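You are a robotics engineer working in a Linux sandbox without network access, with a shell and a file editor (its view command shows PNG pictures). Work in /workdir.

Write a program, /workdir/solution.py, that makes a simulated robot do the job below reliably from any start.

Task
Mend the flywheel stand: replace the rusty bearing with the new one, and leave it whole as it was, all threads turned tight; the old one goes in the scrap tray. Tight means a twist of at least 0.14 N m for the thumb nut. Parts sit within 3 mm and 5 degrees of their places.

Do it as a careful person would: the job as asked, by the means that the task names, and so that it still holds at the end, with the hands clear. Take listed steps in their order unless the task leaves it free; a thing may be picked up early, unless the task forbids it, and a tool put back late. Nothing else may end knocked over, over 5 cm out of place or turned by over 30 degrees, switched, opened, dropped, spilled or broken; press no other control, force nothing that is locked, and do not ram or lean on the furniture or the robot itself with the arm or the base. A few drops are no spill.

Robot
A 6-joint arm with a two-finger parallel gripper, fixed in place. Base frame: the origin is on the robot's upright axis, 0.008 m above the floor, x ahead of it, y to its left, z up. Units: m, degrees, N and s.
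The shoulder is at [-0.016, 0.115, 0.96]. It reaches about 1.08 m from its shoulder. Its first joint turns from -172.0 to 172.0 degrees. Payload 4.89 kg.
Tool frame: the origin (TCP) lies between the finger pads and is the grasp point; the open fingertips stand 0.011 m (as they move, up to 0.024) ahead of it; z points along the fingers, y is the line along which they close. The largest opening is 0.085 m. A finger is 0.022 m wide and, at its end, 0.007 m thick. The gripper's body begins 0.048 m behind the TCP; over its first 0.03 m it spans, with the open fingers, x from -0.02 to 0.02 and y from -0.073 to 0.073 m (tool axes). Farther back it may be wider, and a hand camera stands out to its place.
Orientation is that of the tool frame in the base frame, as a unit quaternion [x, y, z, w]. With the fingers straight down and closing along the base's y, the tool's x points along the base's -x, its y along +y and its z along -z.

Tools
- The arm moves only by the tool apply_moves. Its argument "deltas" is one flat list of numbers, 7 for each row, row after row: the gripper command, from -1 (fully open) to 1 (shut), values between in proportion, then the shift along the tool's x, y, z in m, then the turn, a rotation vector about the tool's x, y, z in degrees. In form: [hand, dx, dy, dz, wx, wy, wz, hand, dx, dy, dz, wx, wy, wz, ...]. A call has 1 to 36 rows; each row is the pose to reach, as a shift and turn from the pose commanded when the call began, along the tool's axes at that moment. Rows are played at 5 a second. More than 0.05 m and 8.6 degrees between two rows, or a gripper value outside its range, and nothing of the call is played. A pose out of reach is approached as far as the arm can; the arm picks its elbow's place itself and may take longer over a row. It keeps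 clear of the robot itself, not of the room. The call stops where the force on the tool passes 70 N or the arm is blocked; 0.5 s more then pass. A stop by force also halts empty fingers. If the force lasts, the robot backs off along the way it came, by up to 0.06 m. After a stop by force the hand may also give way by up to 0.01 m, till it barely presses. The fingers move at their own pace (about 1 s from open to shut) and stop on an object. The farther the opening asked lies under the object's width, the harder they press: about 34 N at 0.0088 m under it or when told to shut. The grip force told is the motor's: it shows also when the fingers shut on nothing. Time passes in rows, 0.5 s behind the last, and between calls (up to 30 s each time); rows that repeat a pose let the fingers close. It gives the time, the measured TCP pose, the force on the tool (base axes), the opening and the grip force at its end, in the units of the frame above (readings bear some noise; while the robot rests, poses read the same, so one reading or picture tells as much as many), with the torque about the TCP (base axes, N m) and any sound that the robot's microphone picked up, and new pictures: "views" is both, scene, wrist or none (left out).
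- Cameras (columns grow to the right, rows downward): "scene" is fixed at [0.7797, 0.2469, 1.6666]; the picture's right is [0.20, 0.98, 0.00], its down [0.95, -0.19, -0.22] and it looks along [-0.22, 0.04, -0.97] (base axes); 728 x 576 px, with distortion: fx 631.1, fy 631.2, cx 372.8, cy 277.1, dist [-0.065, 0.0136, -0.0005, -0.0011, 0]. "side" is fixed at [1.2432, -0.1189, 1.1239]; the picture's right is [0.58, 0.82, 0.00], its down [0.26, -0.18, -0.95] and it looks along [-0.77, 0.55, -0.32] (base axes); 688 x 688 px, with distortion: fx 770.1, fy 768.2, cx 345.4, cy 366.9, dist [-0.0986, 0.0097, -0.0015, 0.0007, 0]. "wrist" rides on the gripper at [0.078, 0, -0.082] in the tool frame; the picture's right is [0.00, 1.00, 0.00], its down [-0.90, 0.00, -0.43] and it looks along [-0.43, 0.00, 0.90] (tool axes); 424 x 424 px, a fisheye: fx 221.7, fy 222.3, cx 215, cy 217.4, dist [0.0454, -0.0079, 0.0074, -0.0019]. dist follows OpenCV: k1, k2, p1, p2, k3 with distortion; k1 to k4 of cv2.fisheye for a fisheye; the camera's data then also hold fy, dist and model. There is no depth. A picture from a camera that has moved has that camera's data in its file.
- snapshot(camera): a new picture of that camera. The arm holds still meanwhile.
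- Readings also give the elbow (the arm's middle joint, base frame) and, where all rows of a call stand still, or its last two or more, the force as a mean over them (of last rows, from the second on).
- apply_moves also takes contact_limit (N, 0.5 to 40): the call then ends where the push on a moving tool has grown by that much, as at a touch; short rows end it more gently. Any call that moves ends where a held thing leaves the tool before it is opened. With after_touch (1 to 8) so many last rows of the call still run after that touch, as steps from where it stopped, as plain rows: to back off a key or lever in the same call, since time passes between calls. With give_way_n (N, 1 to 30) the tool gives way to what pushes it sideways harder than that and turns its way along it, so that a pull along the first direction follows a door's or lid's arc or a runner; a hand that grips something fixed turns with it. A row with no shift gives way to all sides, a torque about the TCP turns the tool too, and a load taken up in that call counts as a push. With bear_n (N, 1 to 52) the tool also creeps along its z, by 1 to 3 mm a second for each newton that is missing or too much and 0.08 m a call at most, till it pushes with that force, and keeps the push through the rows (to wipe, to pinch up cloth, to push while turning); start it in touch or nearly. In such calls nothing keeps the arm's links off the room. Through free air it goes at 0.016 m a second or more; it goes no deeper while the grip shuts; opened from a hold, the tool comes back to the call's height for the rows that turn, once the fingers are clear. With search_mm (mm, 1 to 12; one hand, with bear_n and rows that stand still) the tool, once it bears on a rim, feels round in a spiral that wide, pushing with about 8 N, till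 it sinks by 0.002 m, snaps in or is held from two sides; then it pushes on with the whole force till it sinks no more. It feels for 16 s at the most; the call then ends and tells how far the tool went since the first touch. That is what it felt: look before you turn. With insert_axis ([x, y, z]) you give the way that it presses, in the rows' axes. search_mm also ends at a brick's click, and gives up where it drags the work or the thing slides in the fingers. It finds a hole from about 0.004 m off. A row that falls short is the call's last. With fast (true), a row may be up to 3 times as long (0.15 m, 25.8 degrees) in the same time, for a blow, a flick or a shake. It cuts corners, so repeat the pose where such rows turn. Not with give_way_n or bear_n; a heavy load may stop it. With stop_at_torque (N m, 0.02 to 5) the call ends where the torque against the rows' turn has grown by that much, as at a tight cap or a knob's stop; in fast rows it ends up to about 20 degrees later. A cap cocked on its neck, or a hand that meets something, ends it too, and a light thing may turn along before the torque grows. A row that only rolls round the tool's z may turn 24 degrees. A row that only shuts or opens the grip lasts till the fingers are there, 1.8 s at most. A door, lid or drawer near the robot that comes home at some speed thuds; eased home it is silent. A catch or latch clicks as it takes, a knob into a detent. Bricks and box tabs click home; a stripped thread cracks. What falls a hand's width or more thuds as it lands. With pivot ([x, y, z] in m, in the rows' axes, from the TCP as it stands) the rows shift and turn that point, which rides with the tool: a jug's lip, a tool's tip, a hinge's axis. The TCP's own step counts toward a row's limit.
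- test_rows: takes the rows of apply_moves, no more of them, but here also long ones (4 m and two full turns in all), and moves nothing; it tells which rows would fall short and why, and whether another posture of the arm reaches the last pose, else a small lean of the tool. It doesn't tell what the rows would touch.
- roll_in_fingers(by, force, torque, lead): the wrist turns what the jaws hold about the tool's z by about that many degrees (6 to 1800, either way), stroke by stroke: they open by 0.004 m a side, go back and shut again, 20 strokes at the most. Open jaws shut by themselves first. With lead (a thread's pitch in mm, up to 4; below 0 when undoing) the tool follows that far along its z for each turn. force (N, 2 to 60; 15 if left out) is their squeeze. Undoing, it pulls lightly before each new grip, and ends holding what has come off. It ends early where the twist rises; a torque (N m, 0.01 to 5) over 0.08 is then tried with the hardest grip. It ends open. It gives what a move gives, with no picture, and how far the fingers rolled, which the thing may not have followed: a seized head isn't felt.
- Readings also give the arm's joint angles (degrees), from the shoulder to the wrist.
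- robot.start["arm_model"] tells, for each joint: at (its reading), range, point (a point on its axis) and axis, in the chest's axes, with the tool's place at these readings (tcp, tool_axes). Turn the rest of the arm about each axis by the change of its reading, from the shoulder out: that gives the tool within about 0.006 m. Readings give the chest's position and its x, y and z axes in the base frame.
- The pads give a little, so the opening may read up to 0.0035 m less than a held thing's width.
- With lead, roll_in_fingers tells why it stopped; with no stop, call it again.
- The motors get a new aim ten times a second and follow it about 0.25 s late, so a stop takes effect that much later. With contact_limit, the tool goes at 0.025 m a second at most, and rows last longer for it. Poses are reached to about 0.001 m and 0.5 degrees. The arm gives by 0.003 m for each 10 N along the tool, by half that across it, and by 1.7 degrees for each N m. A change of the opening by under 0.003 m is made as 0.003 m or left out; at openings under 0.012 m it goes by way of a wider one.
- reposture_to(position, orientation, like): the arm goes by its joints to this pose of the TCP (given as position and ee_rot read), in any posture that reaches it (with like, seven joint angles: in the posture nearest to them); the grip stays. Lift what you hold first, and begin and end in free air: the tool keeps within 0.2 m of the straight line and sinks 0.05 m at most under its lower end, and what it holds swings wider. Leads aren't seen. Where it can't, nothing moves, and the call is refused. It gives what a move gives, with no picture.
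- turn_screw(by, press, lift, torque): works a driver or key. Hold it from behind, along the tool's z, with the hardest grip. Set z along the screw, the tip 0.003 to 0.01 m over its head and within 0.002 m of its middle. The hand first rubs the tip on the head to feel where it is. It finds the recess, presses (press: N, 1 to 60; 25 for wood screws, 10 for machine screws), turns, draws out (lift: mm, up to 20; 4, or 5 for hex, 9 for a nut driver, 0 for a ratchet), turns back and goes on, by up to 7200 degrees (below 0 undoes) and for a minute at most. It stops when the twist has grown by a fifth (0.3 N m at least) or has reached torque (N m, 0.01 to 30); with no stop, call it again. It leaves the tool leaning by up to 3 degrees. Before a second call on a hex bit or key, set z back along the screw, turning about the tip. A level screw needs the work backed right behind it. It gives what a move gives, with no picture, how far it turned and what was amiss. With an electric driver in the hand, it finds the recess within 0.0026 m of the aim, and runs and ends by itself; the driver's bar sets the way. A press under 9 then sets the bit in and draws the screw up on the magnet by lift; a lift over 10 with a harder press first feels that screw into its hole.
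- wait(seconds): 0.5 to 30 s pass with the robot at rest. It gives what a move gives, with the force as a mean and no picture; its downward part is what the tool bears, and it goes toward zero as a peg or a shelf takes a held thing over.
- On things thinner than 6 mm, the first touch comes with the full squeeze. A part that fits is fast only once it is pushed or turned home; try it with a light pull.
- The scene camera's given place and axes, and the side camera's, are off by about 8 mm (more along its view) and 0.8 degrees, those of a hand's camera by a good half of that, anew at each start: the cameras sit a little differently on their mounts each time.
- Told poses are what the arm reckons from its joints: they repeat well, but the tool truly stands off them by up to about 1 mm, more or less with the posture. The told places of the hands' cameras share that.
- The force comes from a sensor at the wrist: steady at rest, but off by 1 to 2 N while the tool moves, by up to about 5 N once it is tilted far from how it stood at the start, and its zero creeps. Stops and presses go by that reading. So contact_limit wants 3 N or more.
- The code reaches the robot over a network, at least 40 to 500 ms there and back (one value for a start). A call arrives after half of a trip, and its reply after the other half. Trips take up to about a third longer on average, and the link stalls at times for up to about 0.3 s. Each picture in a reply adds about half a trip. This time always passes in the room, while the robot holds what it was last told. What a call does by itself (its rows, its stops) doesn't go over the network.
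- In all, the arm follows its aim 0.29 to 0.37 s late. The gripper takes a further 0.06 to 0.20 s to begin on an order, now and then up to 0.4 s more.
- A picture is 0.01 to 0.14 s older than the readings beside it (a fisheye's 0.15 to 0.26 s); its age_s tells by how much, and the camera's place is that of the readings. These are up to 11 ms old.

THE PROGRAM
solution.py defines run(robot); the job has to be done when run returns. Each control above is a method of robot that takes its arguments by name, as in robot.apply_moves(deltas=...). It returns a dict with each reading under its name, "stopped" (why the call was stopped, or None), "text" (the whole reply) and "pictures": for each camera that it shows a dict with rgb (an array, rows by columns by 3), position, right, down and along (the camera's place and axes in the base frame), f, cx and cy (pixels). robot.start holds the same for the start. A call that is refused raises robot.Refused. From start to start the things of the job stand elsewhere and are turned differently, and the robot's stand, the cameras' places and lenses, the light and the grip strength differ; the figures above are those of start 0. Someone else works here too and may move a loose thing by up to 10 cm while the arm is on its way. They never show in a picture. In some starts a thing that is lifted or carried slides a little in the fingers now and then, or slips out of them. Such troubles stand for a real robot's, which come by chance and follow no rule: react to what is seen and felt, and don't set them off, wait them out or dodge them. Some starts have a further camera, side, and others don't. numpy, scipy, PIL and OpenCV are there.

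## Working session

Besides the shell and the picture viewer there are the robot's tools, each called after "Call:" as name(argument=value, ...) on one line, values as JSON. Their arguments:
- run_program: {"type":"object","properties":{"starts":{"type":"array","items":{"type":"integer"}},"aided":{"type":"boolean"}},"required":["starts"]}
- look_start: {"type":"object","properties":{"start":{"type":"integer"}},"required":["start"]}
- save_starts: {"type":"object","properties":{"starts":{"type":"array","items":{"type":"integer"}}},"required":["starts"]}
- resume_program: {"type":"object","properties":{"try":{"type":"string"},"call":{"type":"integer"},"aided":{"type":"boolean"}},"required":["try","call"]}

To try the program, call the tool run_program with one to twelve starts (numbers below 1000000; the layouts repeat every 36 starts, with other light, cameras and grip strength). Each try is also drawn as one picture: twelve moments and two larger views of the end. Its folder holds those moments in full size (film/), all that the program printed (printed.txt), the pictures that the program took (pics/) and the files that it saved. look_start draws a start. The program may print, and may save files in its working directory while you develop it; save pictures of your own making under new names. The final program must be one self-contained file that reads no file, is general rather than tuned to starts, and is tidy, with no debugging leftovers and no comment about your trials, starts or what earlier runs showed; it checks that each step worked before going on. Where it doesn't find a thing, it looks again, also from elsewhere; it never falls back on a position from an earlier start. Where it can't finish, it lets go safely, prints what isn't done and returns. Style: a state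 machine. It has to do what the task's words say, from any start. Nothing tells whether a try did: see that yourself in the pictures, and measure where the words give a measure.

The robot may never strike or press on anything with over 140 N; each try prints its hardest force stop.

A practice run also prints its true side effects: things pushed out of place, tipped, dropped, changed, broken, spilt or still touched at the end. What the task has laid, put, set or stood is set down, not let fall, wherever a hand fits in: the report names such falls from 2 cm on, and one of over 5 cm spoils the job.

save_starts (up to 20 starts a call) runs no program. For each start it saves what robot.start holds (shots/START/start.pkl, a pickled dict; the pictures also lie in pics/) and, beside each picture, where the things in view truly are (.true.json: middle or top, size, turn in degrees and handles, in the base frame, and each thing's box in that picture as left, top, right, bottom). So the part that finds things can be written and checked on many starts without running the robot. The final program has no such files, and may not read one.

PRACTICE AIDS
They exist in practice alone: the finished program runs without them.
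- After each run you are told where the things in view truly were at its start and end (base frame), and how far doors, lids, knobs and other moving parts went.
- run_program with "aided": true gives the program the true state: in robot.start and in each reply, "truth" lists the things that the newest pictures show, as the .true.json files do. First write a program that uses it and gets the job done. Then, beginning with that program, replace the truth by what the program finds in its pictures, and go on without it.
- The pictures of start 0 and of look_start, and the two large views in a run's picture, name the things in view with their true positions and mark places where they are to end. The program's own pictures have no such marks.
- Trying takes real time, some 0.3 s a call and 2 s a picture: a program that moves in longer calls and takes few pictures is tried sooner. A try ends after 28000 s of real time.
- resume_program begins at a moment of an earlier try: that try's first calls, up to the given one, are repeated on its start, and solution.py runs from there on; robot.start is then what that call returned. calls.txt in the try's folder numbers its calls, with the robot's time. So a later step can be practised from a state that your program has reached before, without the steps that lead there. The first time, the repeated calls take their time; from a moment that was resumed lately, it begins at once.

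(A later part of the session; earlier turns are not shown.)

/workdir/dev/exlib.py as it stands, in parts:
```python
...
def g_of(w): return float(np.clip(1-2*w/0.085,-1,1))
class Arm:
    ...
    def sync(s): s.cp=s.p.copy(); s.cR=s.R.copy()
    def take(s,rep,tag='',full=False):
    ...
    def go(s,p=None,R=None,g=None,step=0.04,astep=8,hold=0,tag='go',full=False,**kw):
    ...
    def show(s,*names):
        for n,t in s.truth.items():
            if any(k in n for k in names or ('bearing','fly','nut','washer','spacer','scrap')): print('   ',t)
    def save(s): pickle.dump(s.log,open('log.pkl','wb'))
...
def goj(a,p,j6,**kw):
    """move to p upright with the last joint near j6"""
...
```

View /workdir/v/a.jpg

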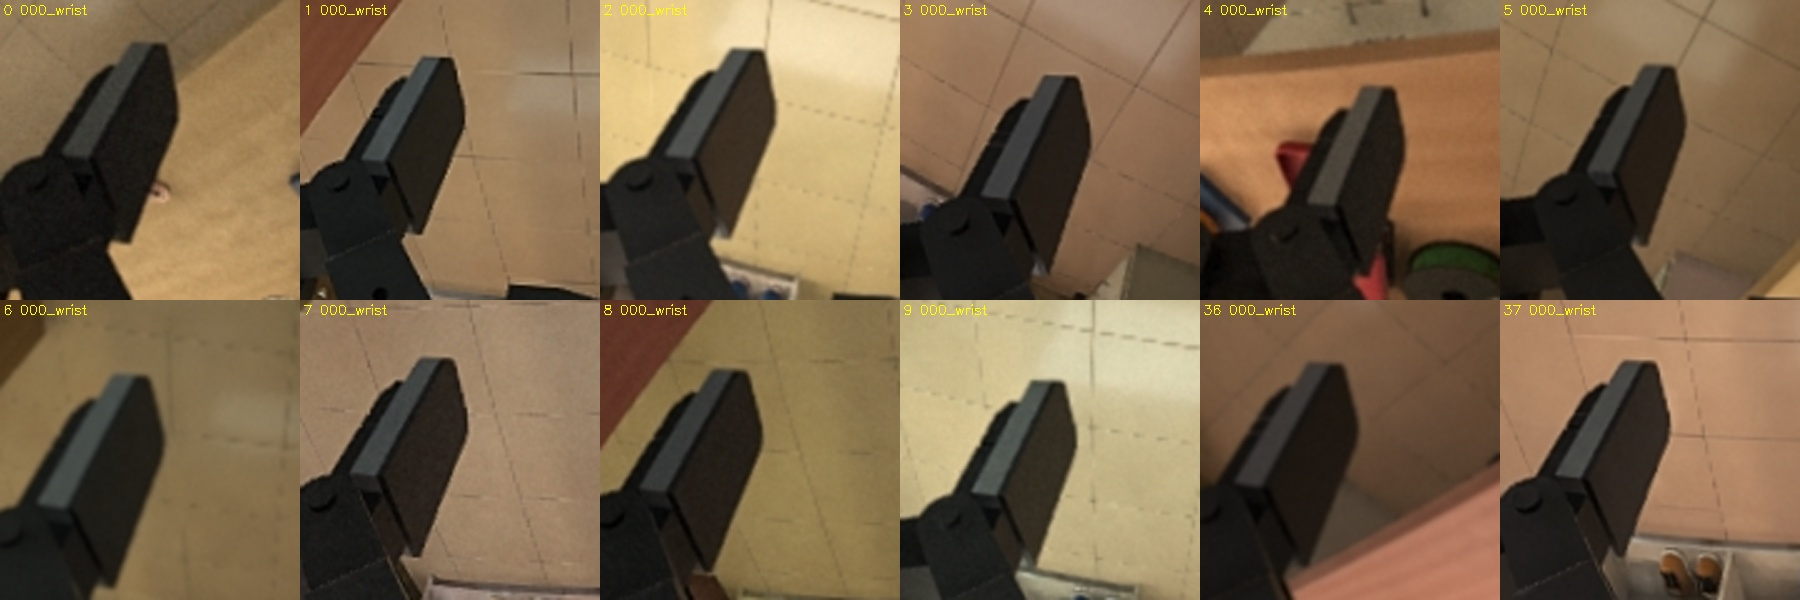

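```bash
cd /workdir; R=runs/007_start9; grep -v "^small" $R/printed.txt | cut -c1-120 | head -54
```

```text
 t 260.4 p [0.316  0.7822 0.8249] yaw 62.6 z [0.0017 0.001 ] F [-0.1, 0.0, 0.7] T [0.01, -0.01, 0.02] w 0.0851 0.1 None 
wait t 261.5 p [0.3161 0.7823 0.8245] yaw 62.6 z [0.0017 0.001 ] F [-0.2, -0.1, 0.4] T [0.02, -0.03, 0.02] w 0.0851 0.0 
go t 263.0 p [0.3173 0.7827 0.8226] yaw 62.6 z [0.0017 0.001 ] F [-0.1, -0.3, 0.6] T [0.05, -0.01, 0.02] w 0.0499 0.0 No
go t 265.1 p [0.3177 0.7825 0.8228] yaw 62.6 z [0.0045 0.0004] F [2.4, -1.6, 0.8] T [0.06, -0.01, 0.01] w 0.0317 36.5 No
go t 266.7 p [0.3177 0.7825 0.8228] yaw 62.6 z [0.0045 0.0004] F [4.4, 1.0, -3.0] T [0.12, -0.02, 0.01] w 0.0317 36.8 No
[4.28, 1.12, -3.07] [[0.766, 0.848], [0.798, 0.808]]
go t 268.2 p [0.3173 0.7823 0.8229] yaw 62.6 z [ 0.0038 -0.0024] F [4.0, 2.0, -8.3] T [0.08, -0.05, 0.02] w 0.0317 37.0 
[4.13, 1.8, -8.13] [[0.766, 0.848], [0.798, 0.808]]
go t 269.7 p [0.3168 0.7821 0.8271] yaw 62.6 z [ 0.001  -0.0017] F [-0.9, -1.9, -10.7] T [0.09, 0.06, 0.01] w 0.0317 36.
[-0.04, -1.25, -10.79] [[0.766, 0.848], [0.802, 0.812]]
go t 271.1 p [0.317  0.7822 0.8307] yaw 62.6 z [0.0017 0.001 ] F [-0.1, -0.9, -10.9] T [0.08, 0.01, -0.01] w 0.0317 36.7
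[-0.05, -0.77, -11.14] [[0.766, 0.848], [0.806, 0.816]]
go t 272.6 p [0.3169 0.7823 0.837 ] yaw 62.6 z [ 0.001  -0.0017] F [-0.3, -0.7, -11.4] T [-0.02, 0.0, 0.0] w 0.0317 36.5
[-0.13, -0.73, -11.77] [[0.766, 0.848], [0.812, 0.822]]
go t 274.1 p [0.3169 0.7822 0.8398] yaw 62.6 z [ 0.001  -0.0017] F [-0.7, -1.3, -11.8] T [0.05, -0.02, 0.0] w 0.0317 37.
[-0.42, -1.13, -11.69] [[0.766, 0.848], [0.815, 0.825]]
go t 275.6 p [0.3171 0.7822 0.8431] yaw 62.6 z [ 0.001  -0.0017] F [-0.6, -1.1, -11.4] T [0.01, -0.01, -0.01] w 0.0317 3
[-0.67, -1.17, -11.61] [[0.766, 0.848], [0.818, 0.828]]
go t 277.1 p [0.3171 0.7823 0.8459] yaw 62.6 z [ 0.001  -0.0017] F [-0.7, -1.5, -11.5] T [0.06, -0.02, -0.01] w 0.0317 3
[-0.5, -1.38, -11.55] [[0.766, 0.848], [0.821, 0.831]]
go t 278.6 p [0.3169 0.7823 0.849 ] yaw 62.6 z [ 0.001  -0.0017] F [0.3, -1.4, -11.7] T [0.07, 0.09, -0.01] w 0.0317 36.
[0.18, -1.13, -11.76] [[0.766, 0.848], [0.824, 0.834]]
go t 280.1 p [0.3172 0.7823 0.853 ] yaw 62.6 z [ 0.001  -0.0017] F [-0.2, -1.5, -9.2] T [0.05, 0.04, 0.0] w 0.0317 36.7 
[-0.34, -1.34, -9.99] [[0.766, 0.848], [0.828, 0.838]]
go t 281.6 p [0.3171 0.7824 0.8585] yaw 62.6 z [0.0017 0.001 ] F [-0.1, -0.2, -0.4] T [0.04, -0.01, 0.0] w 0.0317 36.7 N
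[-0.34, -0.67, -1.23] [[0.766, 0.848], [0.834, 0.844]]
go t 283.1 p [0.3173 0.7824 0.8614] yaw 62.6 z [0.0017 0.001 ] F [0.2, -0.4, -0.5] T [0.08, 0.03, 0.01] w 0.0317 36.9 No
[-0.04, -0.45, -0.6] [[0.766, 0.848], [0.837, 0.847]]
go t 284.6 p [0.3171 0.7825 0.8642] yaw 62.6 z [0.0017 0.001 ] F [0.2, -0.4, -0.7] T [0.08, 0.03, -0.01] w 0.0317 36.6 N
[-0.02, -0.6, -0.63] [[0.766, 0.848], [0.839, 0.849]]
go t 286.1 p [0.3171 0.7824 0.8646] yaw 62.6 z [0.0017 0.001 ] F [0.1, 0.1, -0.5] T [0.01, 0.02, 0.0] w 0.0317 37.0 None
[0.23, -0.29, -0.63] [[0.766, 0.848], [0.84, 0.85]]
go t 289.2 p [0.3173 0.7822 0.9002] yaw 62.6 z [0.0017 0.001 ] F [0.1, -0.3, -0.2] T [0.05, 0.02, -0.01] w 0.0317 37.6 N
ERR 0 0.3 [0.3 0.  0. ] [ 0.5 -0.4  0.2] [0.0017 0.001 ]
ERR 0 0.3 [0.6 0.  0. ] [ 0.5 -0.4  0.2] [0.0017 0.001 ]
ERR 0 0.3 [0.9 0.  0. ] [ 0.5 -0.4  0.2] [0.0017 0.001 ]
ERR 0 0.3 [1.2 0.  0. ] [ 1.6 -0.2 -0.2] [0.0017 0.001 ]
ERR 0 0.3 [1.5 0.  0. ] [ 1.5 -0.2 -0.2] [0.0017 0.001 ]
ERR 0 -0.3 [1.2 0.  0. ] [ 1.5 -0.2 -0.2] [0.0017 0.001 ]
ERR 0 -0.3 [0.9 0.  0. ] [ 1.5 -0.1 -0.2] [0.0017 0.001 ]
ERR 0 -0.3 [0.6 0.  0. ] [ 0.4 -0.2 -0.1] [0.0017 0.001 ]
ERR 0 -0.3 [0.3 0.  0. ] [ 0.6 -0.2  0.7] [0.0017 0.001 ]
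ERR 0 -0.3 [0. 0. 0.] [-0.2 -0.4  0.2] [0.0017 0.001 ]
ERR 1 0.3 [0.  0.3 0. ] [-0.2 -0.4  0.2] [0.0017 0.001 ]
ERR 1 0.3 [0.  0.6 0. ] [0.3 0.4 0.1] [0.0017 0.001 ]
ERR 1 0.3 [0.  0.9 0. ] [0.3 0.5 0.2] [0.0017 0.001 ]
ERR 1 0.3 [0.  1.2 0. ] [0.3 0.5 0.2] [0.0017 0.001 ]
ERR 1 0.3 [0.  1.5 0. ] [0.1 1.6 0.2] [0.0017 0.001 ]
ERR 1 -0.3 [0.  1.2 0. ] [0.1 1.6 0.3] [0.0017 0.001 ]
ERR 1 -0.3 [0.  0.9 0. ] [0.3 0.5 0. ] [0.0017 0.001 ]
ERR 1 -0.3 [0.  0.6 0. ] [0.3 0.5 0. ] [0.0017 0.001 ]
ERR 1 -0.3 [0.  0.3 0. ] [0.3 0.5 0. ] [0.0017 0.001 ]
ERR 1 -0.3 [0. 0. 0.] [0.3 0.5 0. ] [0.0017 0.001 ]
ERR 2 0.3 [0.  0.  0.3] [ 0.4 -0.4  0.8] [0.0017 0.001 ]
```

```bash
cd /workdir; grep -n "292.8\|295.9" runs/006_start9/calls.txt; cat > dev/e6.py <<'E'
def tz(a,*ns): return [(a.truth[n]['centre'],a.truth[n]['tilt'],a.truth[n]['yaw']) for n in ns if n in a.truth]
def run(robot):
    a=Arm.__new__(Arm); a.r=robot; a.g=1; a.truth={}; a.log=[]
    a.take(robot.start); a.take(robot.wait(seconds=0.5),'wait'); a.sync()
    c=np.array([0.3168,0.7826]); zt=0.766
    a.go([*c,0.86],step=0.004)
    for k in range(22):
        a.go(a.cp+[0,0,-0.003],step=0.002,hold=2); print('     ',a.cp,tz(a,'flywheel stand base','new bearing'))
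        if a.rep['mean force'][2]>35: break
    a.go([*c,a.p[2]],views='wrist')
    a.go(g=g_of(0.05),hold=2,views='wrist'); a.show('new')
    a.go([*c,0.89],views='wrist'); a.show('new')
    f=[0.5606,0.741]
    goj(a,[*f,0.89],0,g=g_of(0.07))
    a.go([*f,0.83])
    a.go(a.cp+[0,0,-0.028],contact_limit=5)
    a.go(g=1,hold=4,views='wrist')
    a.go([*f,0.895])
    goj(a,[*c,0.895],0,views='wrist'); a.show('brass')
    a.go([*c,0.88],step=0.004)
    for k in range(22):
        a.go(a.cp+[0,0,-0.003],step=0.002,hold=2); print('     ',a.cp,tz(a,'flywheel stand base','brass flywheel'))
        if a.rep['mean force'][2]>25: break
    a.go([*c,a.p[2]],views='wrist')
    a.go(g=g_of(0.06),hold=2,views='wrist'); a.show('brass')
    a.go([*c,0.90],views='wrist')
    f=[0.4504,0.7205]
    goj(a,[*f,0.9],0,g=g_of(0.05))
    a.go([*f,0.82])
    a.go(a.cp+[0,0,-0.026],contact_limit=5)
    a.go(g=1,hold=4,views='wrist')
    a.go([*f,0.89])
    goj(a,[*c,0.89],0,views='wrist'); a.show('nut')
    a.go(a.cp+[0,0,-0.03],contact_limit=4,step=0.002,views='wrist'); a.show('nut')
    a.save()
E
cat dev/exlib.py dev/e6.py > solution.py
```

```text
63:63 292.8 s apply_moves
64:64 295.9 s apply_moves
```

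Call:
resume_program(try="006_start9", call=63, aided=true)

```text
start 9: the program ran to its end; ended at 396 s after 66 calls; force stops 0; side effects: fw nut is still touched; picture: runs/008_start9/film.png
truly, at the start (base frame, m): flywheel stand base middle [0.316, 0.783, 0.807], turned 1.0 degrees; new bearing middle [0.469, 0.796, 0.771], turned -78.0 degrees; brass flywheel middle [0.316, 0.783, 0.817], turned 1.0 degrees; thumb nut middle [0.316, 0.783, 0.843], turned 1.0 degrees; scrap top [0.163, 0.789, 0.77], turned -23.0 degrees; scrap tray middle [0.163, 0.789, 0.776], turned -23.0 degrees
truly, at the end (base frame, m): flywheel stand base middle [0.316, 0.783, 0.807], turned 1.0 degrees; new bearing middle [0.316, 0.783, 0.803], turned -73.0 degrees; brass flywheel middle [0.315, 0.783, 0.817], turned -1.0 degrees; thumb nut middle [0.316, 0.783, 0.85], turned -177.0 degrees; rusty bearing middle [0.161, 0.789, 0.775], turned 5.0 degrees; scrap top [0.162, 0.789, 0.77], turned -23.0 degrees; scrap tray middle [0.162, 0.789, 0.776], turned -23.0 degrees; stapler arm middle [0.252, 0.96, 0.805], turned to -0.0 degrees (shut 0.0, open 9.0); stapler middle [0.252, 0.958, 0.781], turned 60.0 degrees; pencil sharpener crank middle [0.407, 1.007, 0.836], turned to 0.0 degrees (shut 0.0, open 360.0); expired gym card middle [0.486, 0.988, 0.813], turned 80.0 degrees; filament spool middle [0.175, 1.012, 0.786], turned 30.0 degrees; plywood offcut middle [0.313, 1.049, 0.769], turned 65.0 degrees; expired bus card middle [0.522, 0.982, 0.813], turned 80.0 degrees; card rack middle [0.52, 0.982, 0.781], turned -10.0 degrees; expired library card middle [0.554, 0.977, 0.813], turned 80.0 degrees
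truly, parts that move: stapler arm turns from 0 (shut) to 9 (open) degrees: -0 at the start, -0 to -0 on the way, -0 at the end; pencil sharpener crank turns from 0 (shut) to 360 (open) degrees: 0 at the start, 0 to 0 on the way, 0 at the end; filament printer switch turns from -11 (shut) to 11 (open) degrees: -11 at the start, -11 to -11 on the way, -11 at the end; calculator zero key slides from 0 (shut) to 2 (open) mm: -0 at the start, -0 to -0 on the way, -0 at the end; calculator one key slides from 0 (shut) to 2 (open) mm: -0 at the start, -0 to -0 on the way, -0 at the end; pencil clamp slides from 0 (shut) to 20 (open) mm: 20 at the start, 20 to 20 on the way, 20 at the end; filament printer start button slides from 0 (shut) to 2 (open) mm: -0 at the start, -0 to -0 on the way, -0 at the end
0.9, 17.4] T [-0.03, -0.03, 0.01] w 0.0416 36.2 None j6 0.3
      [0.3168 0.7826 0.82  ] [([0.316, 0.783, 0.807], 0, 1.0), ([0.316, 0.783, 0.819], 2, -1.0)]
go t 377.5 p [0.3173 0.784  0.8305] yaw 62.3 z [0.0086 0.0052] F [-1.6, -2.1, 19.6] T [0.01, -0.05, 0.03] w 0.0416 36.2 None j6 0.2
      [0.3168 0.7826 0.817 ] [([0.316, 0.783, 0.807], 0, 1.0), ([0.316, 0.783, 0.817], 2, -1.0)]
go t 379.0 p [0.3175 0.7837 0.83  ] yaw 62.3 z [0.0068 0.0041] F [-1.8, -3.0, 24.6] T [-0.07, 0.08, 0.05] w 0.0416 36.4 None j6 0.2
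      [0.3168 0.7826 0.814 ] [([0.316, 0.783, 0.807], 0, 1.0), ([0.315, 0.783, 0.817], 0, -1.0)]
go t 379.9 p [0.3175 0.7838 0.83  ] yaw 62.3 z [0.0051 0.0031] F [1.3, 4.2, -4.7] T [0.21, -0.08, 0.02] w 0.0416 35.9 None j6 0.2
go t 382.1 p [0.3175 0.7838 0.83  ] yaw 62.3 z [0.0051 0.0031] F [-0.5, -0.1, 0.5] T [0.02, -0.06, 0.01] w 0.0601 0.0 None j6 0.2
    {'name': 'brass flywheel', 'centre': [0.315, 0.783, 0.817], 'size': [0.084, 0.084, 0.034], 'yaw': -1.0, 'tilt': 0, 'foot_top_z': [0.8, 0.834]}
go t 383.2 p [0.3167 0.7825 0.9001] yaw 62.3 z [0.0051 0.0031] F [0.3, -0.5, 0.3] T [0.08, 0.04, -0.01] w 0.0601 0.0 None j6 0.2
go t 384.7 p [0.4501 0.7206 0.9007] yaw 52.0 z [0.     0.0045] F [-0.3, 0.1, 0.1] T [-0.03, -0.05, -0.01] w 0.0499 0.0 None j6 0.2
go t 386.0 p [0.4509 0.721  0.8212] yaw 52.0 z [0.0027 0.0035] F [-0.3, -0.4, 0.9] T [0.06, -0.04, 0.01] w 0.0499 0.1 None j6 0.1
go t 387.8 p [0.4505 0.7209 0.7945] yaw 52.0 z [0.0027 0.0035] F [-0.6, -0.4, 0.8] T [0.06, -0.08, 0.0] w 0.0499 0.0 None j6 0.1
go t 390.1 p [0.4505 0.721  0.7948] yaw 52.0 z [0.0027 0.0035] F [-0.5, -0.5, 0.8] T [0.07, -0.09, 0.0] w 0.0297 36.9 None j6 0.1
go t 391.4 p [0.4504 0.721  0.8908] yaw 52.0 z [0.0027 0.0035] F [-0.4, -0.2, -0.5] T [0.04, -0.05, -0.01] w 0.0297 36.8 None j6 0.1
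go t 393.0 p [0.3167 0.7829 0.8902] yaw 62.4 z [ 0.0082 -0.002 ] F [-0.1, -0.7, 0.3] T [0.11, -0.01, 0.0] w 0.0297 36.9 None j6 0.2
    {'name': 'thumb nut', 'centre': [0.315, 0.783, 0.869], 'size': [0.03, 0.03, 0.016], 'yaw': -177.0, 'tilt': 0, 'foot_top_z': [0.861, 0.877]}
go t 396.2 p [0.3173 0.7829 0.8704] yaw 62.3 z [ 0.0082 -0.002 ] F [-0.1, -0.3, 0.6] T [0.09, -0.03, 0.0] w 0.0297 36.7 stopped in row 13: the force on the tool changed by as much as was asked; the commanded pose now lies on the row's line, as far along as the tool got j6 0.2
    {'name': 'thumb nut', 'centre': [0.316, 0.783, 0.85], 'size': [0.03, 0.03, 0.016], 'yaw': -177.0, 'tilt': 0, 'foot_top_z': [0.842, 0.858]}
```

```bash
cd /workdir; R=runs/008_start9; sed 's/the force on the tool changed.*got/TOUCH/; s/ yaw [0-9.]*//; s/None j6.*//' $R/printed.txt | awk '/^      \[/{printf "%s\n",substr($0,20);next}{printf "\n%s",$0}' | grep . | cut -c1-200 | head -60
```

```text
 t 292.8 p [0.3168 0.7825 0.8851] z [-0.0027  0.0007] F [0.1, -0.6, 0.1] T [0.1, 0.02, 0.01] w 0.0317 37.2 
wait t 293.9 p [0.3168 0.7824 0.8851] z [-0.0027  0.0007] F [-0.1, -0.6, -0.2] T [0.09, -0.02, 0.0] w 0.0317 36.7 
go t 296.0 p [0.3171 0.7828 0.8604] z [-0.0027  0.0007] F [-0.1, -0.4, 0.1] T [0.08, -0.01, 0.02] w 0.0317 36.6 
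go t 297.5 p [0.3169 0.7826 0.8576] z [-0.0027  0.0007] F [0.0, -0.4, 0.8] T [0.06, 0.01, 0.01] w 0.0317 37.1 6 0.857 ] [([0.316, 0.783, 0.807], 0, 1.0), ([0.316, 0.783, 0.837], 0, -70.0)]
go t 299.0 p [0.3169 0.7826 0.8576] z [-0.0027  0.0007] F [-0.5, -1.7, 6.2] T [0.05, 0.04, 0.01] w 0.0317 36.8 6 0.854 ] [([0.316, 0.783, 0.807], 0, 1.0), ([0.316, 0.783, 0.837], 0, -70.0)]
go t 300.5 p [0.3169 0.7826 0.8575] z [-0.001   0.0017] F [-1.3, -2.8, 11.6] T [0.01, 0.02, 0.0] w 0.0317 37.0 6 0.851 ] [([0.316, 0.783, 0.807], 0, 1.0), ([0.316, 0.783, 0.837], 0, -70.0)]
go t 302.0 p [0.3169 0.7827 0.8573] z [-0.0004  0.0045] F [-1.4, -3.3, 16.7] T [-0.03, 0.04, 0.01] w 0.0317 36.1 6 0.848 ] [([0.316, 0.783, 0.807], 0, 1.0), ([0.316, 0.783, 0.837], 0, -70.0)]
go t 303.4 p [0.3174 0.7831 0.8559] z [-0.0004  0.0045] F [-1.5, -3.7, 19.1] T [-0.03, 0.06, 0.06] w 0.0317 37.3 6 0.845 ] [([0.316, 0.783, 0.807], 0, 1.0), ([0.316, 0.783, 0.836], 1, -70.0)]
go t 304.9 p [0.3175 0.7834 0.8528] z [0.0013 0.0055] F [-1.7, -3.3, 19.5] T [0.0, -0.03, 0.07] w 0.0317 37.2 6 0.842 ] [([0.316, 0.783, 0.807], 0, 1.0), ([0.316, 0.783, 0.836], 1, -71.0)]
go t 306.4 p [0.3174 0.7835 0.8503] z [0.0075 0.0069] F [0.0, -0.8, 20.1] T [0.04, 0.02, 0.06] w 0.0317 37.4 6 0.839 ] [([0.316, 0.783, 0.807], 0, 1.0), ([0.316, 0.783, 0.836], 2, -71.0)]
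go t 307.9 p [0.3177 0.7834 0.8473] z [0.0103 0.0062] F [0.0, -0.7, 20.1] T [0.04, -0.02, 0.05] w 0.0312 36.5 6 0.836 ] [([0.316, 0.783, 0.807], 0, 1.0), ([0.316, 0.783, 0.836], 2, -72.0)]
go t 309.4 p [0.3176 0.7836 0.8442] z [0.0075 0.0069] F [0.4, -0.7, 20.4] T [0.08, 0.04, 0.07] w 0.0312 36.8 6 0.833 ] [([0.316, 0.783, 0.807], 0, 1.0), ([0.316, 0.783, 0.836], 2, -72.0)]
go t 310.9 p [0.3176 0.7836 0.8411] z [0.0075 0.0069] F [0.0, -1.0, 20.1] T [0.09, 0.01, 0.06] w 0.0312 36.7 6 0.83  ] [([0.316, 0.783, 0.807], 0, 1.0), ([0.316, 0.783, 0.836], 2, -72.0)]
go t 312.4 p [0.3177 0.7836 0.8377] z [0.0075 0.0069] F [-0.4, -1.5, 19.8] T [0.1, -0.03, 0.07] w 0.0312 36.8 6 0.827 ] [([0.316, 0.783, 0.807], 0, 1.0), ([0.316, 0.783, 0.836], 2, -72.0)]
go t 313.9 p [0.3177 0.7839 0.8351] z [0.0075 0.0069] F [-0.8, -1.6, 19.9] T [0.03, -0.04, 0.06] w 0.0312 36.6 6 0.824 ] [([0.316, 0.783, 0.807], 0, 1.0), ([0.316, 0.783, 0.836], 2, -72.0)]
go t 315.4 p [0.3177 0.784  0.8318] z [0.0075 0.0069] F [-0.7, -1.1, 20.2] T [-0.01, -0.05, 0.06] w 0.0312 36.5 6 0.821 ] [([0.316, 0.783, 0.807], 0, 1.0), ([0.316, 0.783, 0.836], 2, -72.0)]
go t 316.9 p [0.3179 0.7842 0.8289] z [0.0075 0.0069] F [-0.6, -0.8, 19.7] T [-0.05, -0.02, 0.06] w 0.0308 37.1 6 0.818 ] [([0.316, 0.783, 0.807], 0, 1.0), ([0.316, 0.783, 0.836], 2, -72.0)]
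go t 318.4 p [0.3179 0.7843 0.8255] z [0.0075 0.0069] F [-0.2, -1.0, 18.5] T [0.06, -0.02, 0.07] w 0.0319 35.9 6 0.815 ] [([0.316, 0.783, 0.807], 0, 1.0), ([0.316, 0.783, 0.836], 2, -72.0)]
go t 319.9 p [0.3179 0.7838 0.8179] z [0.0051 0.0031] F [0.6, 0.6, 10.9] T [-0.13, 0.1, 0.02] w 0.0337 30.6 6 0.812 ] [([0.316, 0.783, 0.807], 0, 1.0), ([0.316, 0.783, 0.836], 2, -72.0)]
go t 321.4 p [0.3179 0.7838 0.8179] z [0.0051 0.0031] F [0.6, 0.8, 14.3] T [-0.02, 0.03, 0.04] w 0.0337 30.4 6 0.809 ] [([0.316, 0.783, 0.807], 0, 1.0), ([0.316, 0.783, 0.836], 2, -72.0)]
go t 322.9 p [0.3179 0.7838 0.8178] z [0.0068 0.0042] F [-0.3, -0.8, 20.0] T [-0.11, 0.05, 0.03] w 0.0337 31.7 6 0.806 ] [([0.316, 0.783, 0.807], 0, 1.0), ([0.316, 0.783, 0.836], 2, -72.0)]
go t 324.4 p [0.3179 0.7838 0.8178] z [0.0085 0.0052] F [-0.7, -2.6, 25.2] T [-0.06, 0.07, 0.03] w 0.0337 30.8 6 0.803 ] [([0.316, 0.783, 0.807], 0, 1.0), ([0.316, 0.783, 0.836], 2, -72.0)]
go t 325.9 p [0.3178 0.784  0.813 ] z [0.0103 0.0062] F [-1.9, -1.0, 22.9] T [-0.19, -0.06, 0.0] w 0.0297 31.0 6 0.8   ] [([0.316, 0.783, 0.807], 0, 1.0), ([0.316, 0.783, 0.835], 2, -72.0)]
go t 327.4 p [0.3179 0.7843 0.8103] z [0.0082 0.0097] F [-0.7, -1.3, 23.9] T [0.0, -0.03, 0.01] w 0.0288 32.9 6 0.797 ] [([0.316, 0.783, 0.807], 0, 1.0), ([0.316, 0.783, 0.835], 3, -72.0)]
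go t 328.9 p [0.3177 0.7844 0.809 ] z [0.0082 0.0097] F [-1.2, -3.2, 28.3] T [0.0, 0.01, 0.01] w 0.0284 33.3 6 0.794 ] [([0.316, 0.783, 0.807], 0, 1.0), ([0.316, 0.783, 0.834], 3, -72.0)]
go t 329.8 p [0.3177 0.7843 0.809 ] z [0.0075 0.0069] F [1.5, 3.8, 1.0] T [0.18, -0.16, 0.02] w 0.0284 32.9 
go t 332.3 p [0.3177 0.7843 0.809 ] z [0.0068 0.0042] F [-0.5, 0.0, 0.8] T [0.01, -0.06, 0.01] w 0.0504 0.0 
    {'name': 'new bearing', 'centre': [0.316, 0.783, 0.834], 'size': [0.032, 0.032, 0.01], 'yaw': -72.0, 'tilt': 3, 'foot_top_z': [0.828, 0.84]}
go t 333.7 p [0.3163 0.7831 0.8902] z [ 0.001  -0.0017] F [-0.6, 0.0, 0.1] T [0.0, -0.09, -0.01] w 0.0504 0.1 
    {'name': 'new bearing', 'centre': [0.316, 0.783, 0.834], 'size': [0.032, 0.032, 0.01], 'yaw': -72.0, 'tilt': 3, 'foot_top_z': [0.828, 0.84]}
go t 335.8 p [0.5608 0.7409 0.8913] z [ 0.0045 -0.0002] F [-0.4, -0.6, 0.0] T [0.09, -0.08, 0.01] w 0.0704 0.0 
go t 336.9 p [0.5608 0.7412 0.8318] z [0.0063 0.0006] F [0.0, -0.7, 0.5] T [0.11, 0.0, 0.02] w 0.0704 0.0 
go t 338.7 p [0.5606 0.7414 0.8038] z [0.0081 0.0014] F [-0.2, -0.5, 0.9] T [0.08, -0.02, 0.02] w 0.0704 0.1 
go t 341.0 p [0.5607 0.7414 0.8036] z [0.0063 0.0006] F [-1.2, 0.4, 1.1] T [0.01, -0.09, 0.01] w 0.0416 36.9 
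go t 342.5 p [0.5606 0.7414 0.8961] z [0.0063 0.0006] F [0.0, -0.3, -5.4] T [0.07, 0.0, 0.0] w 0.0416 36.1 
go t 344.6 p [0.3162 0.7832 0.8947] z [0.0007 0.0027] F [0.1, 0.0, -5.1] T [0.02, 0.03, 0.01] w 0.0416 36.8 
    {'name': 'brass flywheel', 'centre': [0.315, 0.783, 0.874], 'size': [0.084, 0.084, 0.034], 'yaw': 0.0, 'tilt': 0, 'foot_top_z': [0.857, 0.891]}
go t 346.1 p [0.3165 0.7834 0.8804] z [0.0007 0.0027] F [-0.7, -0.6, -4.8] T [0.11, -0.1, 0.01] w 0.0416 36.1 
go t 347.6 p [0.3168 0.783  0.8768] z [0.0007 0.0027] F [-0.5, -0.6, -5.0] T [0.11, -0.07, 0.01] w 0.0416 36.4 6 0.877 ] [([0.316, 0.783, 0.807], 0, 1.0), ([0.315, 0.783, 0.856], 0, 0.0)]
go t 349.1 p [0.3169 0.783  0.8746] z [0.0007 0.0027] F [0.3, -0.1, -4.5] T [0.05, -0.04, 0.01] w 0.0416 36.8 6 0.874 ] [([0.316, 0.783, 0.807], 0, 1.0), ([0.315, 0.783, 0.854], 0, 0.0)]
go t 350.6 p [0.3176 0.7832 0.8711] z [0.0007 0.0027] F [-0.1, -0.4, -4.8] T [0.07, -0.04, 0.01] w 0.0416 36.7 6 0.871 ] [([0.316, 0.783, 0.807], 0, 1.0), ([0.316, 0.783, 0.85], 0, 0.0)]
go t 352.1 p [0.3173 0.7835 0.8694] z [0. 0.] F [0.2, 0.2, -0.2] T [0.05, 0.04, 0.01] w 0.0416 36.7 6 0.868 ] [([0.316, 0.783, 0.807], 0, 1.0), ([0.316, 0.783, 0.849], 1, 0.0)]
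go t 353.6 p [0.3172 0.7831 0.8689] z [-0.001   0.0017] F [-0.9, -0.8, 4.7] T [0.07, 0.02, 0.02] w 0.0416 37.3 6 0.865 ] [([0.316, 0.783, 0.807], 0, 1.0), ([0.315, 0.783, 0.848], 0, 0.0)]
go t 355.1 p [0.3171 0.7831 0.8686] z [-0.001   0.0017] F [-1.2, -1.8, 9.8] T [0.0, 0.07, -0.01] w 0.0416 36.5 6 0.862 ] [([0.316, 0.783, 0.807], 0, 1.0), ([0.315, 0.783, 0.848], 0, 0.0)]
go t 356.6 p [0.317  0.7831 0.8686] z [0.0024 0.0038] F [-1.8, -3.0, 15.4] T [-0.03, 0.08, 0.01] w 0.0416 36.6 6 0.859 ] [([0.316, 0.783, 0.807], 0, 1.0), ([0.315, 0.783, 0.848], 0, 0.0)]
go t 358.1 p [0.3178 0.7843 0.8673] z [0.0086 0.0052] F [-0.5, 0.6, 17.0] T [0.0, 0.0, 0.01] w 0.0416 36.6 6 0.856 ] [([0.316, 0.783, 0.807], 0, 1.0), ([0.316, 0.784, 0.847], 5, 0.0)]
go t 359.6 p [0.3175 0.7845 0.8654] z [0.0086 0.0052] F [-0.7, -0.8, 18.6] T [-0.02, 0.05, 0.02] w 0.0416 36.3 6 0.853 ] [([0.316, 0.783, 0.807], 0, 1.0), ([0.316, 0.784, 0.845], 5, 0.0)]
go t 361.1 p [0.3176 0.7844 0.8636] z [0.0103 0.0062] F [-0.7, -0.9, 19.9] T [0.0, 0.06, 0.03] w 0.0411 36.8 6 0.85  ] [([0.316, 0.783, 0.807], 0, 1.0), ([0.316, 0.784, 0.844], 5, -1.0)]
go t 362.6 p [0.3177 0.7842 0.8605] z [0.0103 0.0062] F [-0.4, -0.2, 20.2] T [-0.02, 0.04, 0.03] w 0.0411 36.4 6 0.847 ] [([0.316, 0.783, 0.807], 0, 1.0), ([0.316, 0.784, 0.844], 5, -1.0)]
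go t 364.1 p [0.3177 0.7842 0.8568] z [0.0082 0.0096] F [-0.7, 1.6, 18.7] T [0.06, 0.0, 0.01] w 0.0411 36.7 6 0.844 ] [([0.316, 0.783, 0.807], 0, 1.0), ([0.316, 0.784, 0.843], 4, -1.0)]
go t 365.6 p [0.3175 0.7843 0.8534] z [0.0086 0.0052] F [-0.9, -0.1, 17.6] T [-0.03, -0.05, 0.01] w 0.0411 36.3 6 0.841 ] [([0.316, 0.783, 0.807], 0, 1.0), ([0.316, 0.783, 0.839], 4, -1.0)]
go t 367.1 p [0.3176 0.7842 0.8506] z [0.0086 0.0052] F [-0.7, 0.0, 18.1] T [-0.06, 0.0, 0.02] w 0.0411 36.9 6 0.838 ] [([0.316, 0.783, 0.807], 0, 1.0), ([0.316, 0.783, 0.837], 4, -1.0)]
go t 368.5 p [0.3176 0.7842 0.8472] z [0.0086 0.0052] F [-0.4, -0.1, 18.1] T [-0.03, 0.02, 0.01] w 0.0411 36.4 6 0.835 ] [([0.316, 0.783, 0.807], 0, 1.0), ([0.316, 0.783, 0.834], 4, -1.0)]
go t 370.0 p [0.3177 0.784  0.8434] z [0.0086 0.0052] F [-0.7, 0.8, 18.3] T [-0.08, -0.06, 0.0] w 0.0411 36.5 6 0.832 ] [([0.316, 0.783, 0.807], 0, 1.0), ([0.316, 0.783, 0.83], 4, -1.0)]
go t 371.5 p [0.3174 0.7842 0.8412] z [0.0086 0.0052] F [-0.5, 0.0, 17.8] T [0.02, -0.03, 0.01] w 0.0411 36.6 6 0.829 ] [([0.316, 0.783, 0.807], 0, 1.0), ([0.316, 0.783, 0.827], 3, -1.0)]
go t 373.0 p [0.3177 0.784  0.8381] z [0.0086 0.0052] F [-0.9, 0.3, 17.3] T [-0.06, -0.06, 0.02] w 0.0416 36.5 6 0.826 ] [([0.316, 0.783, 0.807], 0, 1.0), ([0.316, 0.783, 0.824], 3, -1.0)]
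go t 374.5 p [0.3175 0.7841 0.8347] z [0.0086 0.0052] F [-1.0, -0.6, 17.2] T [-0.02, -0.03, 0.0] w 0.0416 36.2 6 0.823 ] [([0.316, 0.783, 0.807], 0, 1.0), ([0.316, 0.783, 0.821], 2, -1.0)]
go t 376.0 p [0.3176 0.7841 0.832 ] z [0.0086 0.0052] F [-1.2, -0.9, 17.4] T [-0.03, -0.03, 0.01] w 0.0416 36.2 6 0.82  ] [([0.316, 0.783, 0.807], 0, 1.0), ([0.316, 0.783, 0.819], 2, -1.0)]
go t 377.5 p [0.3173 0.784  0.8305] z [0.0086 0.0052] F [-1.6, -2.1, 19.6] T [0.01, -0.05, 0.03] w 0.0416 36.2 6 0.817 ] [([0.316, 0.783, 0.807], 0, 1.0), ([0.316, 0.783, 0.817], 2, -1.0)]
go t 379.0 p [0.3175 0.7837 0.83  ] z [0.0068 0.0041] F [-1.8, -3.0, 24.6] T [-0.07, 0.08, 0.05] w 0.0416 36.4 6 0.814 ] [([0.316, 0.783, 0.807], 0, 1.0), ([0.315, 0.783, 0.817], 0, -1.0)]
```

```bash
cd /workdir; tail -1 runs/008_start9/calls.txt; cat > dev/e7.py <<'E'
def tz(a,*ns): return [(a.truth[n]['centre'],a.truth[n]['foot_top_z'],a.truth[n]['tilt'],a.truth[n]['yaw']) for n in ns if n in a.truth]
def run(robot):
    a=Arm.__new__(Arm); a.r=robot; a.g=1; a.truth={}; a.log=[]
    a.take(robot.start); a.take(robot.wait(seconds=0.5),'wait'); a.sync()
    for k in range(6):
        r=a.take(robot.roll_in_fingers(by=1800,lead=1.25,force=20,torque=0.2),'roll'); a.sync()
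        print(r['text'].split('\n')[-4:])
        a.take(robot.snapshot(camera='wrist')); print(tz(a,'thumb nut','brass flywheel','flywheel stand base'))
        if r['stopped']: break
    a.go(g=1,hold=4,views='wrist')
    for k in range(8):
        a.go(R=a.cR@Rot.from_rotvec([0,0,2],degrees=True).as_matrix(),hold=2); print(tz(a,'thumb nut','brass flywheel','flywheel stand base'))
        if abs(a.rep['torque'][2])>0.5: break
    print(a.rep['text'])
    a.go(g=g_of(0.05),hold=2,views='wrist')
    a.go(a.cp+[0,0,0.05],views='wrist')
    a.save()
E
cat dev/exlib.py dev/e7.py > solution.py
```

```text
129 396.2 s apply_moves
```

Call:
resume_program(try="008_start9", call=129, aided=true)

```text
start 9: the program ran to its end; ended at 567 s after 18 calls; force stops 0; side effects: none; picture: runs/009_start9/film.png
truly, at the start (base frame, m): flywheel stand base middle [0.316, 0.783, 0.807], turned 1.0 degrees; new bearing middle [0.469, 0.796, 0.771], turned -78.0 degrees; brass flywheel middle [0.316, 0.783, 0.817], turned 1.0 degrees; thumb nut middle [0.316, 0.783, 0.843], turned 1.0 degrees; scrap top [0.163, 0.789, 0.77], turned -23.0 degrees; scrap tray middle [0.163, 0.789, 0.776], turned -23.0 degrees
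truly, at the end (base frame, m): flywheel stand base middle [0.316, 0.783, 0.807], turned 1.0 degrees; new bearing middle [0.316, 0.783, 0.803], turned -73.0 degrees; brass flywheel middle [0.315, 0.783, 0.817], turned -1.0 degrees; thumb nut middle [0.316, 0.783, 0.843], turned -6.0 degrees; rusty bearing middle [0.161, 0.789, 0.775], turned 5.0 degrees; scrap top [0.162, 0.789, 0.77], turned -23.0 degrees; scrap tray middle [0.162, 0.789, 0.776], turned -23.0 degrees; stapler arm middle [0.252, 0.96, 0.805], turned to -0.0 degrees (shut 0.0, open 9.0); stapler middle [0.252, 0.958, 0.781], turned 60.0 degrees; pencil sharpener crank middle [0.407, 1.007, 0.836], turned to 0.0 degrees (shut 0.0, open 360.0); expired gym card middle [0.486, 0.988, 0.813], turned 80.0 degrees; filament spool middle [0.175, 1.012, 0.786], turned 30.0 degrees; pencil clamp middle [0.426, 1.06, 0.874], slid to 0.02 (shut 0.0, open 0.02); plywood offcut middle [0.313, 1.049, 0.769], turned 65.0 degrees; expired bus card middle [0.522, 0.982, 0.813], turned 80.0 degrees; card rack middle [0.52, 0.982, 0.781], turned -10.0 degrees
truly, parts that move: stapler arm turns from 0 (shut) to 9 (open) degrees: -0 at the start, -0 to -0 on the way, -0 at the end; pencil sharpener crank turns from 0 (shut) to 360 (open) degrees: 0 at the start, 0 to 0 on the way, 0 at the end; battery test button slides from 0 (shut) to 2 (open) mm: -0 at the start, -0 to -0 on the way, -0 at the end; filament printer switch turns from -11 (shut) to 11 (open) degrees: -11 at the start, -11 to -11 on the way, -11 at the end; pencil clamp slides from 0 (shut) to 20 (open) mm: 20 at the start, 20 to 20 on the way, 20 at the end
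[0.315, 0.783, 0.817], [0.8, 0.834], 0, -1.0), ([0.316, 0.783, 0.807], [0.766, 0.848], 0, 1.0)]
go t 557.4 p [0.3169 0.782  0.8648] yaw 56.5 z [0.0088 0.0047] F [-0.1, -0.5, -0.2] T [0.08, -0.02, 0.24] w 0.0297 37.3 None j6 6.0
[([0.316, 0.783, 0.843], [0.835, 0.851], 0, -5.0), ([0.315, 0.783, 0.817], [0.8, 0.834], 0, -1.0), ([0.316, 0.783, 0.807], [0.766, 0.848], 0, 1.0)]
go t 558.7 p [0.3169 0.782  0.8648] yaw 54.8 z [0.0089 0.0046] F [0.3, -0.3, -0.2] T [0.05, 0.01, 0.47] w 0.0297 36.9 None j6 7.8
[([0.316, 0.783, 0.843], [0.835, 0.851], 0, -6.0), ([0.315, 0.783, 0.817], [0.8, 0.834], 0, -1.0), ([0.316, 0.783, 0.807], [0.766, 0.848], 0, 1.0)]
go t 560.0 p [0.3169 0.782  0.8648] yaw 53.0 z [0.009  0.0045] F [0.1, -0.3, -0.1] T [0.06, 0.0, 0.46] w 0.0297 37.0 None j6 9.5
[([0.316, 0.783, 0.843], [0.835, 0.851], 0, -6.0), ([0.315, 0.783, 0.817], [0.8, 0.834], 0, -1.0), ([0.316, 0.783, 0.807], [0.766, 0.848], 0, 1.0)]
go t 561.2 p [0.3169 0.782  0.8648] yaw 50.7 z [0.009  0.0043] F [-0.4, -0.7, 0.1] T [0.09, -0.08, 0.41] w 0.0299 36.6 None j6 11.9
[([0.316, 0.783, 0.843], [0.835, 0.851], 0, -6.0), ([0.315, 0.783, 0.817], [0.8, 0.834], 0, -1.0), ([0.316, 0.783, 0.807], [0.766, 0.848], 0, 1.0)]
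go t 562.5 p [0.3169 0.7821 0.8648] yaw 48.7 z [0.0099 0.0023] F [-0.5, -0.7, -0.1] T [0.08, -0.08, 0.37] w 0.0299 36.6 None j6 13.8
[([0.316, 0.783, 0.843], [0.835, 0.851], 0, -6.0), ([0.315, 0.783, 0.817], [0.8, 0.834], 0, -1.0), ([0.316, 0.783, 0.807], [0.766, 0.848], 0, 1.0)]
go t 563.8 p [0.3169 0.7821 0.8648] yaw 46.7 z [0.0108 0.0003] F [-0.3, -0.1, -0.4] T [0.01, -0.02, 0.33] w 0.0299 36.8 None j6 15.9
[([0.316, 0.783, 0.843], [0.835, 0.851], 0, -6.0), ([0.315, 0.783, 0.817], [0.8, 0.834], 0, -1.0), ([0.316, 0.783, 0.807], [0.766, 0.848], 0, 1.0)]
clock: 563.8
position: [0.3169, 0.7821, 0.8648]
ee_rot: [-0.396, 0.918, -0.002, 0.005]
force: [-0.3, -0.1, -0.4]
mean force: [-0.12, -0.33, -0.37]
torque: [0.01, -0.02, 0.33]
gripper_width: 0.0299
grasp_force: 36.8
joint angles: [62.6, 52.2, 0.0, 54.7, 107.3, 90.5, 15.9]
elbow: [0.208, 0.3019, 1.2199]
joints allow a turn about the tool's z of: [150.0, -190.0]
chest position: [-0.0001, 0.0, 0.96]
chest axes: [[1.0, 0.0, 0.0], [0.0, 1.0, 0.0], [0.0, 0.0, 1.0]]
go t 565.7 p [0.3169 0.782  0.8648] yaw 46.2 z [0.0087 0.0102] F [-0.2, -0.8, -0.4] T [0.11, -0.02, -0.01] w 0.0495 0.0 None j6 16.3
go t 566.9 p [0.3169 0.7823 0.9149] yaw 46.2 z [0.0087 0.0102] F [0.1, -0.6, -0.4] T [0.09, 0.02, -0.01] w 0.0495 0.1 None j6 16.3
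```

```bash
cd /workdir; R=runs/009_start9; head -20 $R/printed.txt | cut -c1-330
```

```text
 t 396.2 p [0.3169 0.7827 0.8704] yaw 62.3 z [ 0.0065 -0.0031] F [-0.1, -0.3, 0.6] T [0.09, -0.03, 0.0] w 0.0297 37.2 stopped in row 13: the force on the tool changed by as much as was asked; the commanded pose now lies on the row's line, as far along as the tool got j6 0.2
wait t 397.3 p [0.3169 0.7827 0.8704] yaw 62.3 z [ 0.0065 -0.0031] F [-0.5, -0.5, 0.5] T [0.1, -0.08, 0.0] w 0.0297 36.7 None j6 0.2
roll t 464.6 p [0.317  0.7824 0.8671] yaw -87.9 z [-0.0056 -0.0058] F [-0.4, -0.5, 0.1] T [0.08, -0.05, -0.01] w 0.0449 0.0 None j6 150.3
['chest position: [-0.0001, 0.0, 0.96]', 'chest axes: [[1.0, 0.0, 0.0], [0.0, 1.0, 0.0], [0.0, 0.0, 1.0]]', 'fingers rolled: 1050.0', 'strokes: 7']
[([0.316, 0.783, 0.846], [0.838, 0.854], 0, -148.0), ([0.315, 0.783, 0.817], [0.8, 0.834], 0, -1.0), ([0.316, 0.783, 0.807], [0.766, 0.848], 0, 1.0)]
roll t 528.8 p [0.3168 0.7819 0.8646] yaw -87.6 z [0.0111 0.0115] F [-0.6, -0.6, 0.0] T [0.1, -0.08, -0.01] w 0.0449 0.0 None j6 150.0
['chest position: [-0.0001, 0.0, 0.96]', 'chest axes: [[1.0, 0.0, 0.0], [0.0, 1.0, 0.0], [0.0, 0.0, 1.0]]', 'fingers rolled: 900.0', 'strokes: 6']
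[([0.316, 0.783, 0.843], [0.835, 0.851], 0, 33.0), ([0.315, 0.783, 0.817], [0.8, 0.834], 0, -1.0), ([0.316, 0.783, 0.807], [0.766, 0.848], 0, 1.0)]
roll t 551.0 p [0.3169 0.782  0.8648] yaw 62.1 z [0.0086 0.0052] F [-0.2, -0.1, -0.3] T [0.02, -0.02, 0.01] w 0.0449 0.1 the twist at the wrist rose to the torque asked for j6 0.4
['chest axes: [[1.0, 0.0, 0.0], [0.0, 1.0, 0.0], [0.0, 0.0, 1.0]]', 'fingers rolled: 19.0', 'strokes: 2', 'stopped: the twist at the wrist rose to the torque asked for']
[([0.316, 0.783, 0.843], [0.835, 0.851], 0, 1.0), ([0.315, 0.783, 0.817], [0.8, 0.834], 0, -1.0), ([0.316, 0.783, 0.807], [0.766, 0.848], 0, 1.0)]
go t 553.4 p [0.3169 0.782  0.8648] yaw 62.3 z [0.0086 0.0052] F [-0.4, 0.2, -0.1] T [-0.01, -0.04, -0.01] w 0.0297 36.6 None j6 0.4
go t 554.8 p [0.3169 0.782  0.8648] yaw 60.6 z [0.0086 0.005 ] F [0.3, -0.2, -0.2] T [0.03, 0.03, 0.23] w 0.0297 36.6 None j6 2.0
[([0.316, 0.783, 0.843], [0.835, 0.851], 0, -1.0), ([0.315, 0.783, 0.817], [0.8, 0.834], 0, -1.0), ([0.316, 0.783, 0.807], [0.766, 0.848], 0, 1.0)]
go t 556.1 p [0.3169 0.782  0.8648] yaw 58.4 z [0.0087 0.0049] F [0.1, -0.5, 0.0] T [0.07, 0.02, 0.23] w 0.0297 37.3 None j6 4.2
[([0.316, 0.783, 0.843], [0.835, 0.851], 0, -3.0), ([0.315, 0.783, 0.817], [0.8, 0.834], 0, -1.0), ([0.316, 0.783, 0.807], [0.766, 0.848], 0, 1.0)]
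go t 557.4 p [0.3169 0.782  0.8648] yaw 56.5 z [0.0088 0.0047] F [-0.1, -0.5, -0.2] T [0.08, -0.02, 0.24] w 0.0297 37.3 None j6 6.0
[([0.316, 0.783, 0.843], [0.835, 0.851], 0, -5.0), ([0.315, 0.783, 0.817], [0.8, 0.834], 0, -1.0), ([0.316, 0.783, 0.807], [0.766, 0.848], 0, 1.0)]
go t 558.7 p [0.3169 0.782  0.8648] yaw 54.8 z [0.0089 0.0046] F [0.3, -0.3, -0.2] T [0.05, 0.01, 0.47] w 0.0297 36.9 None j6 7.8
[([0.316, 0.783, 0.843], [0.835, 0.851], 0, -6.0), ([0.315, 0.783, 0.817], [0.8, 0.834], 0, -1.0), ([0.316, 0.783, 0.807], [0.766, 0.848], 0, 1.0)]
```

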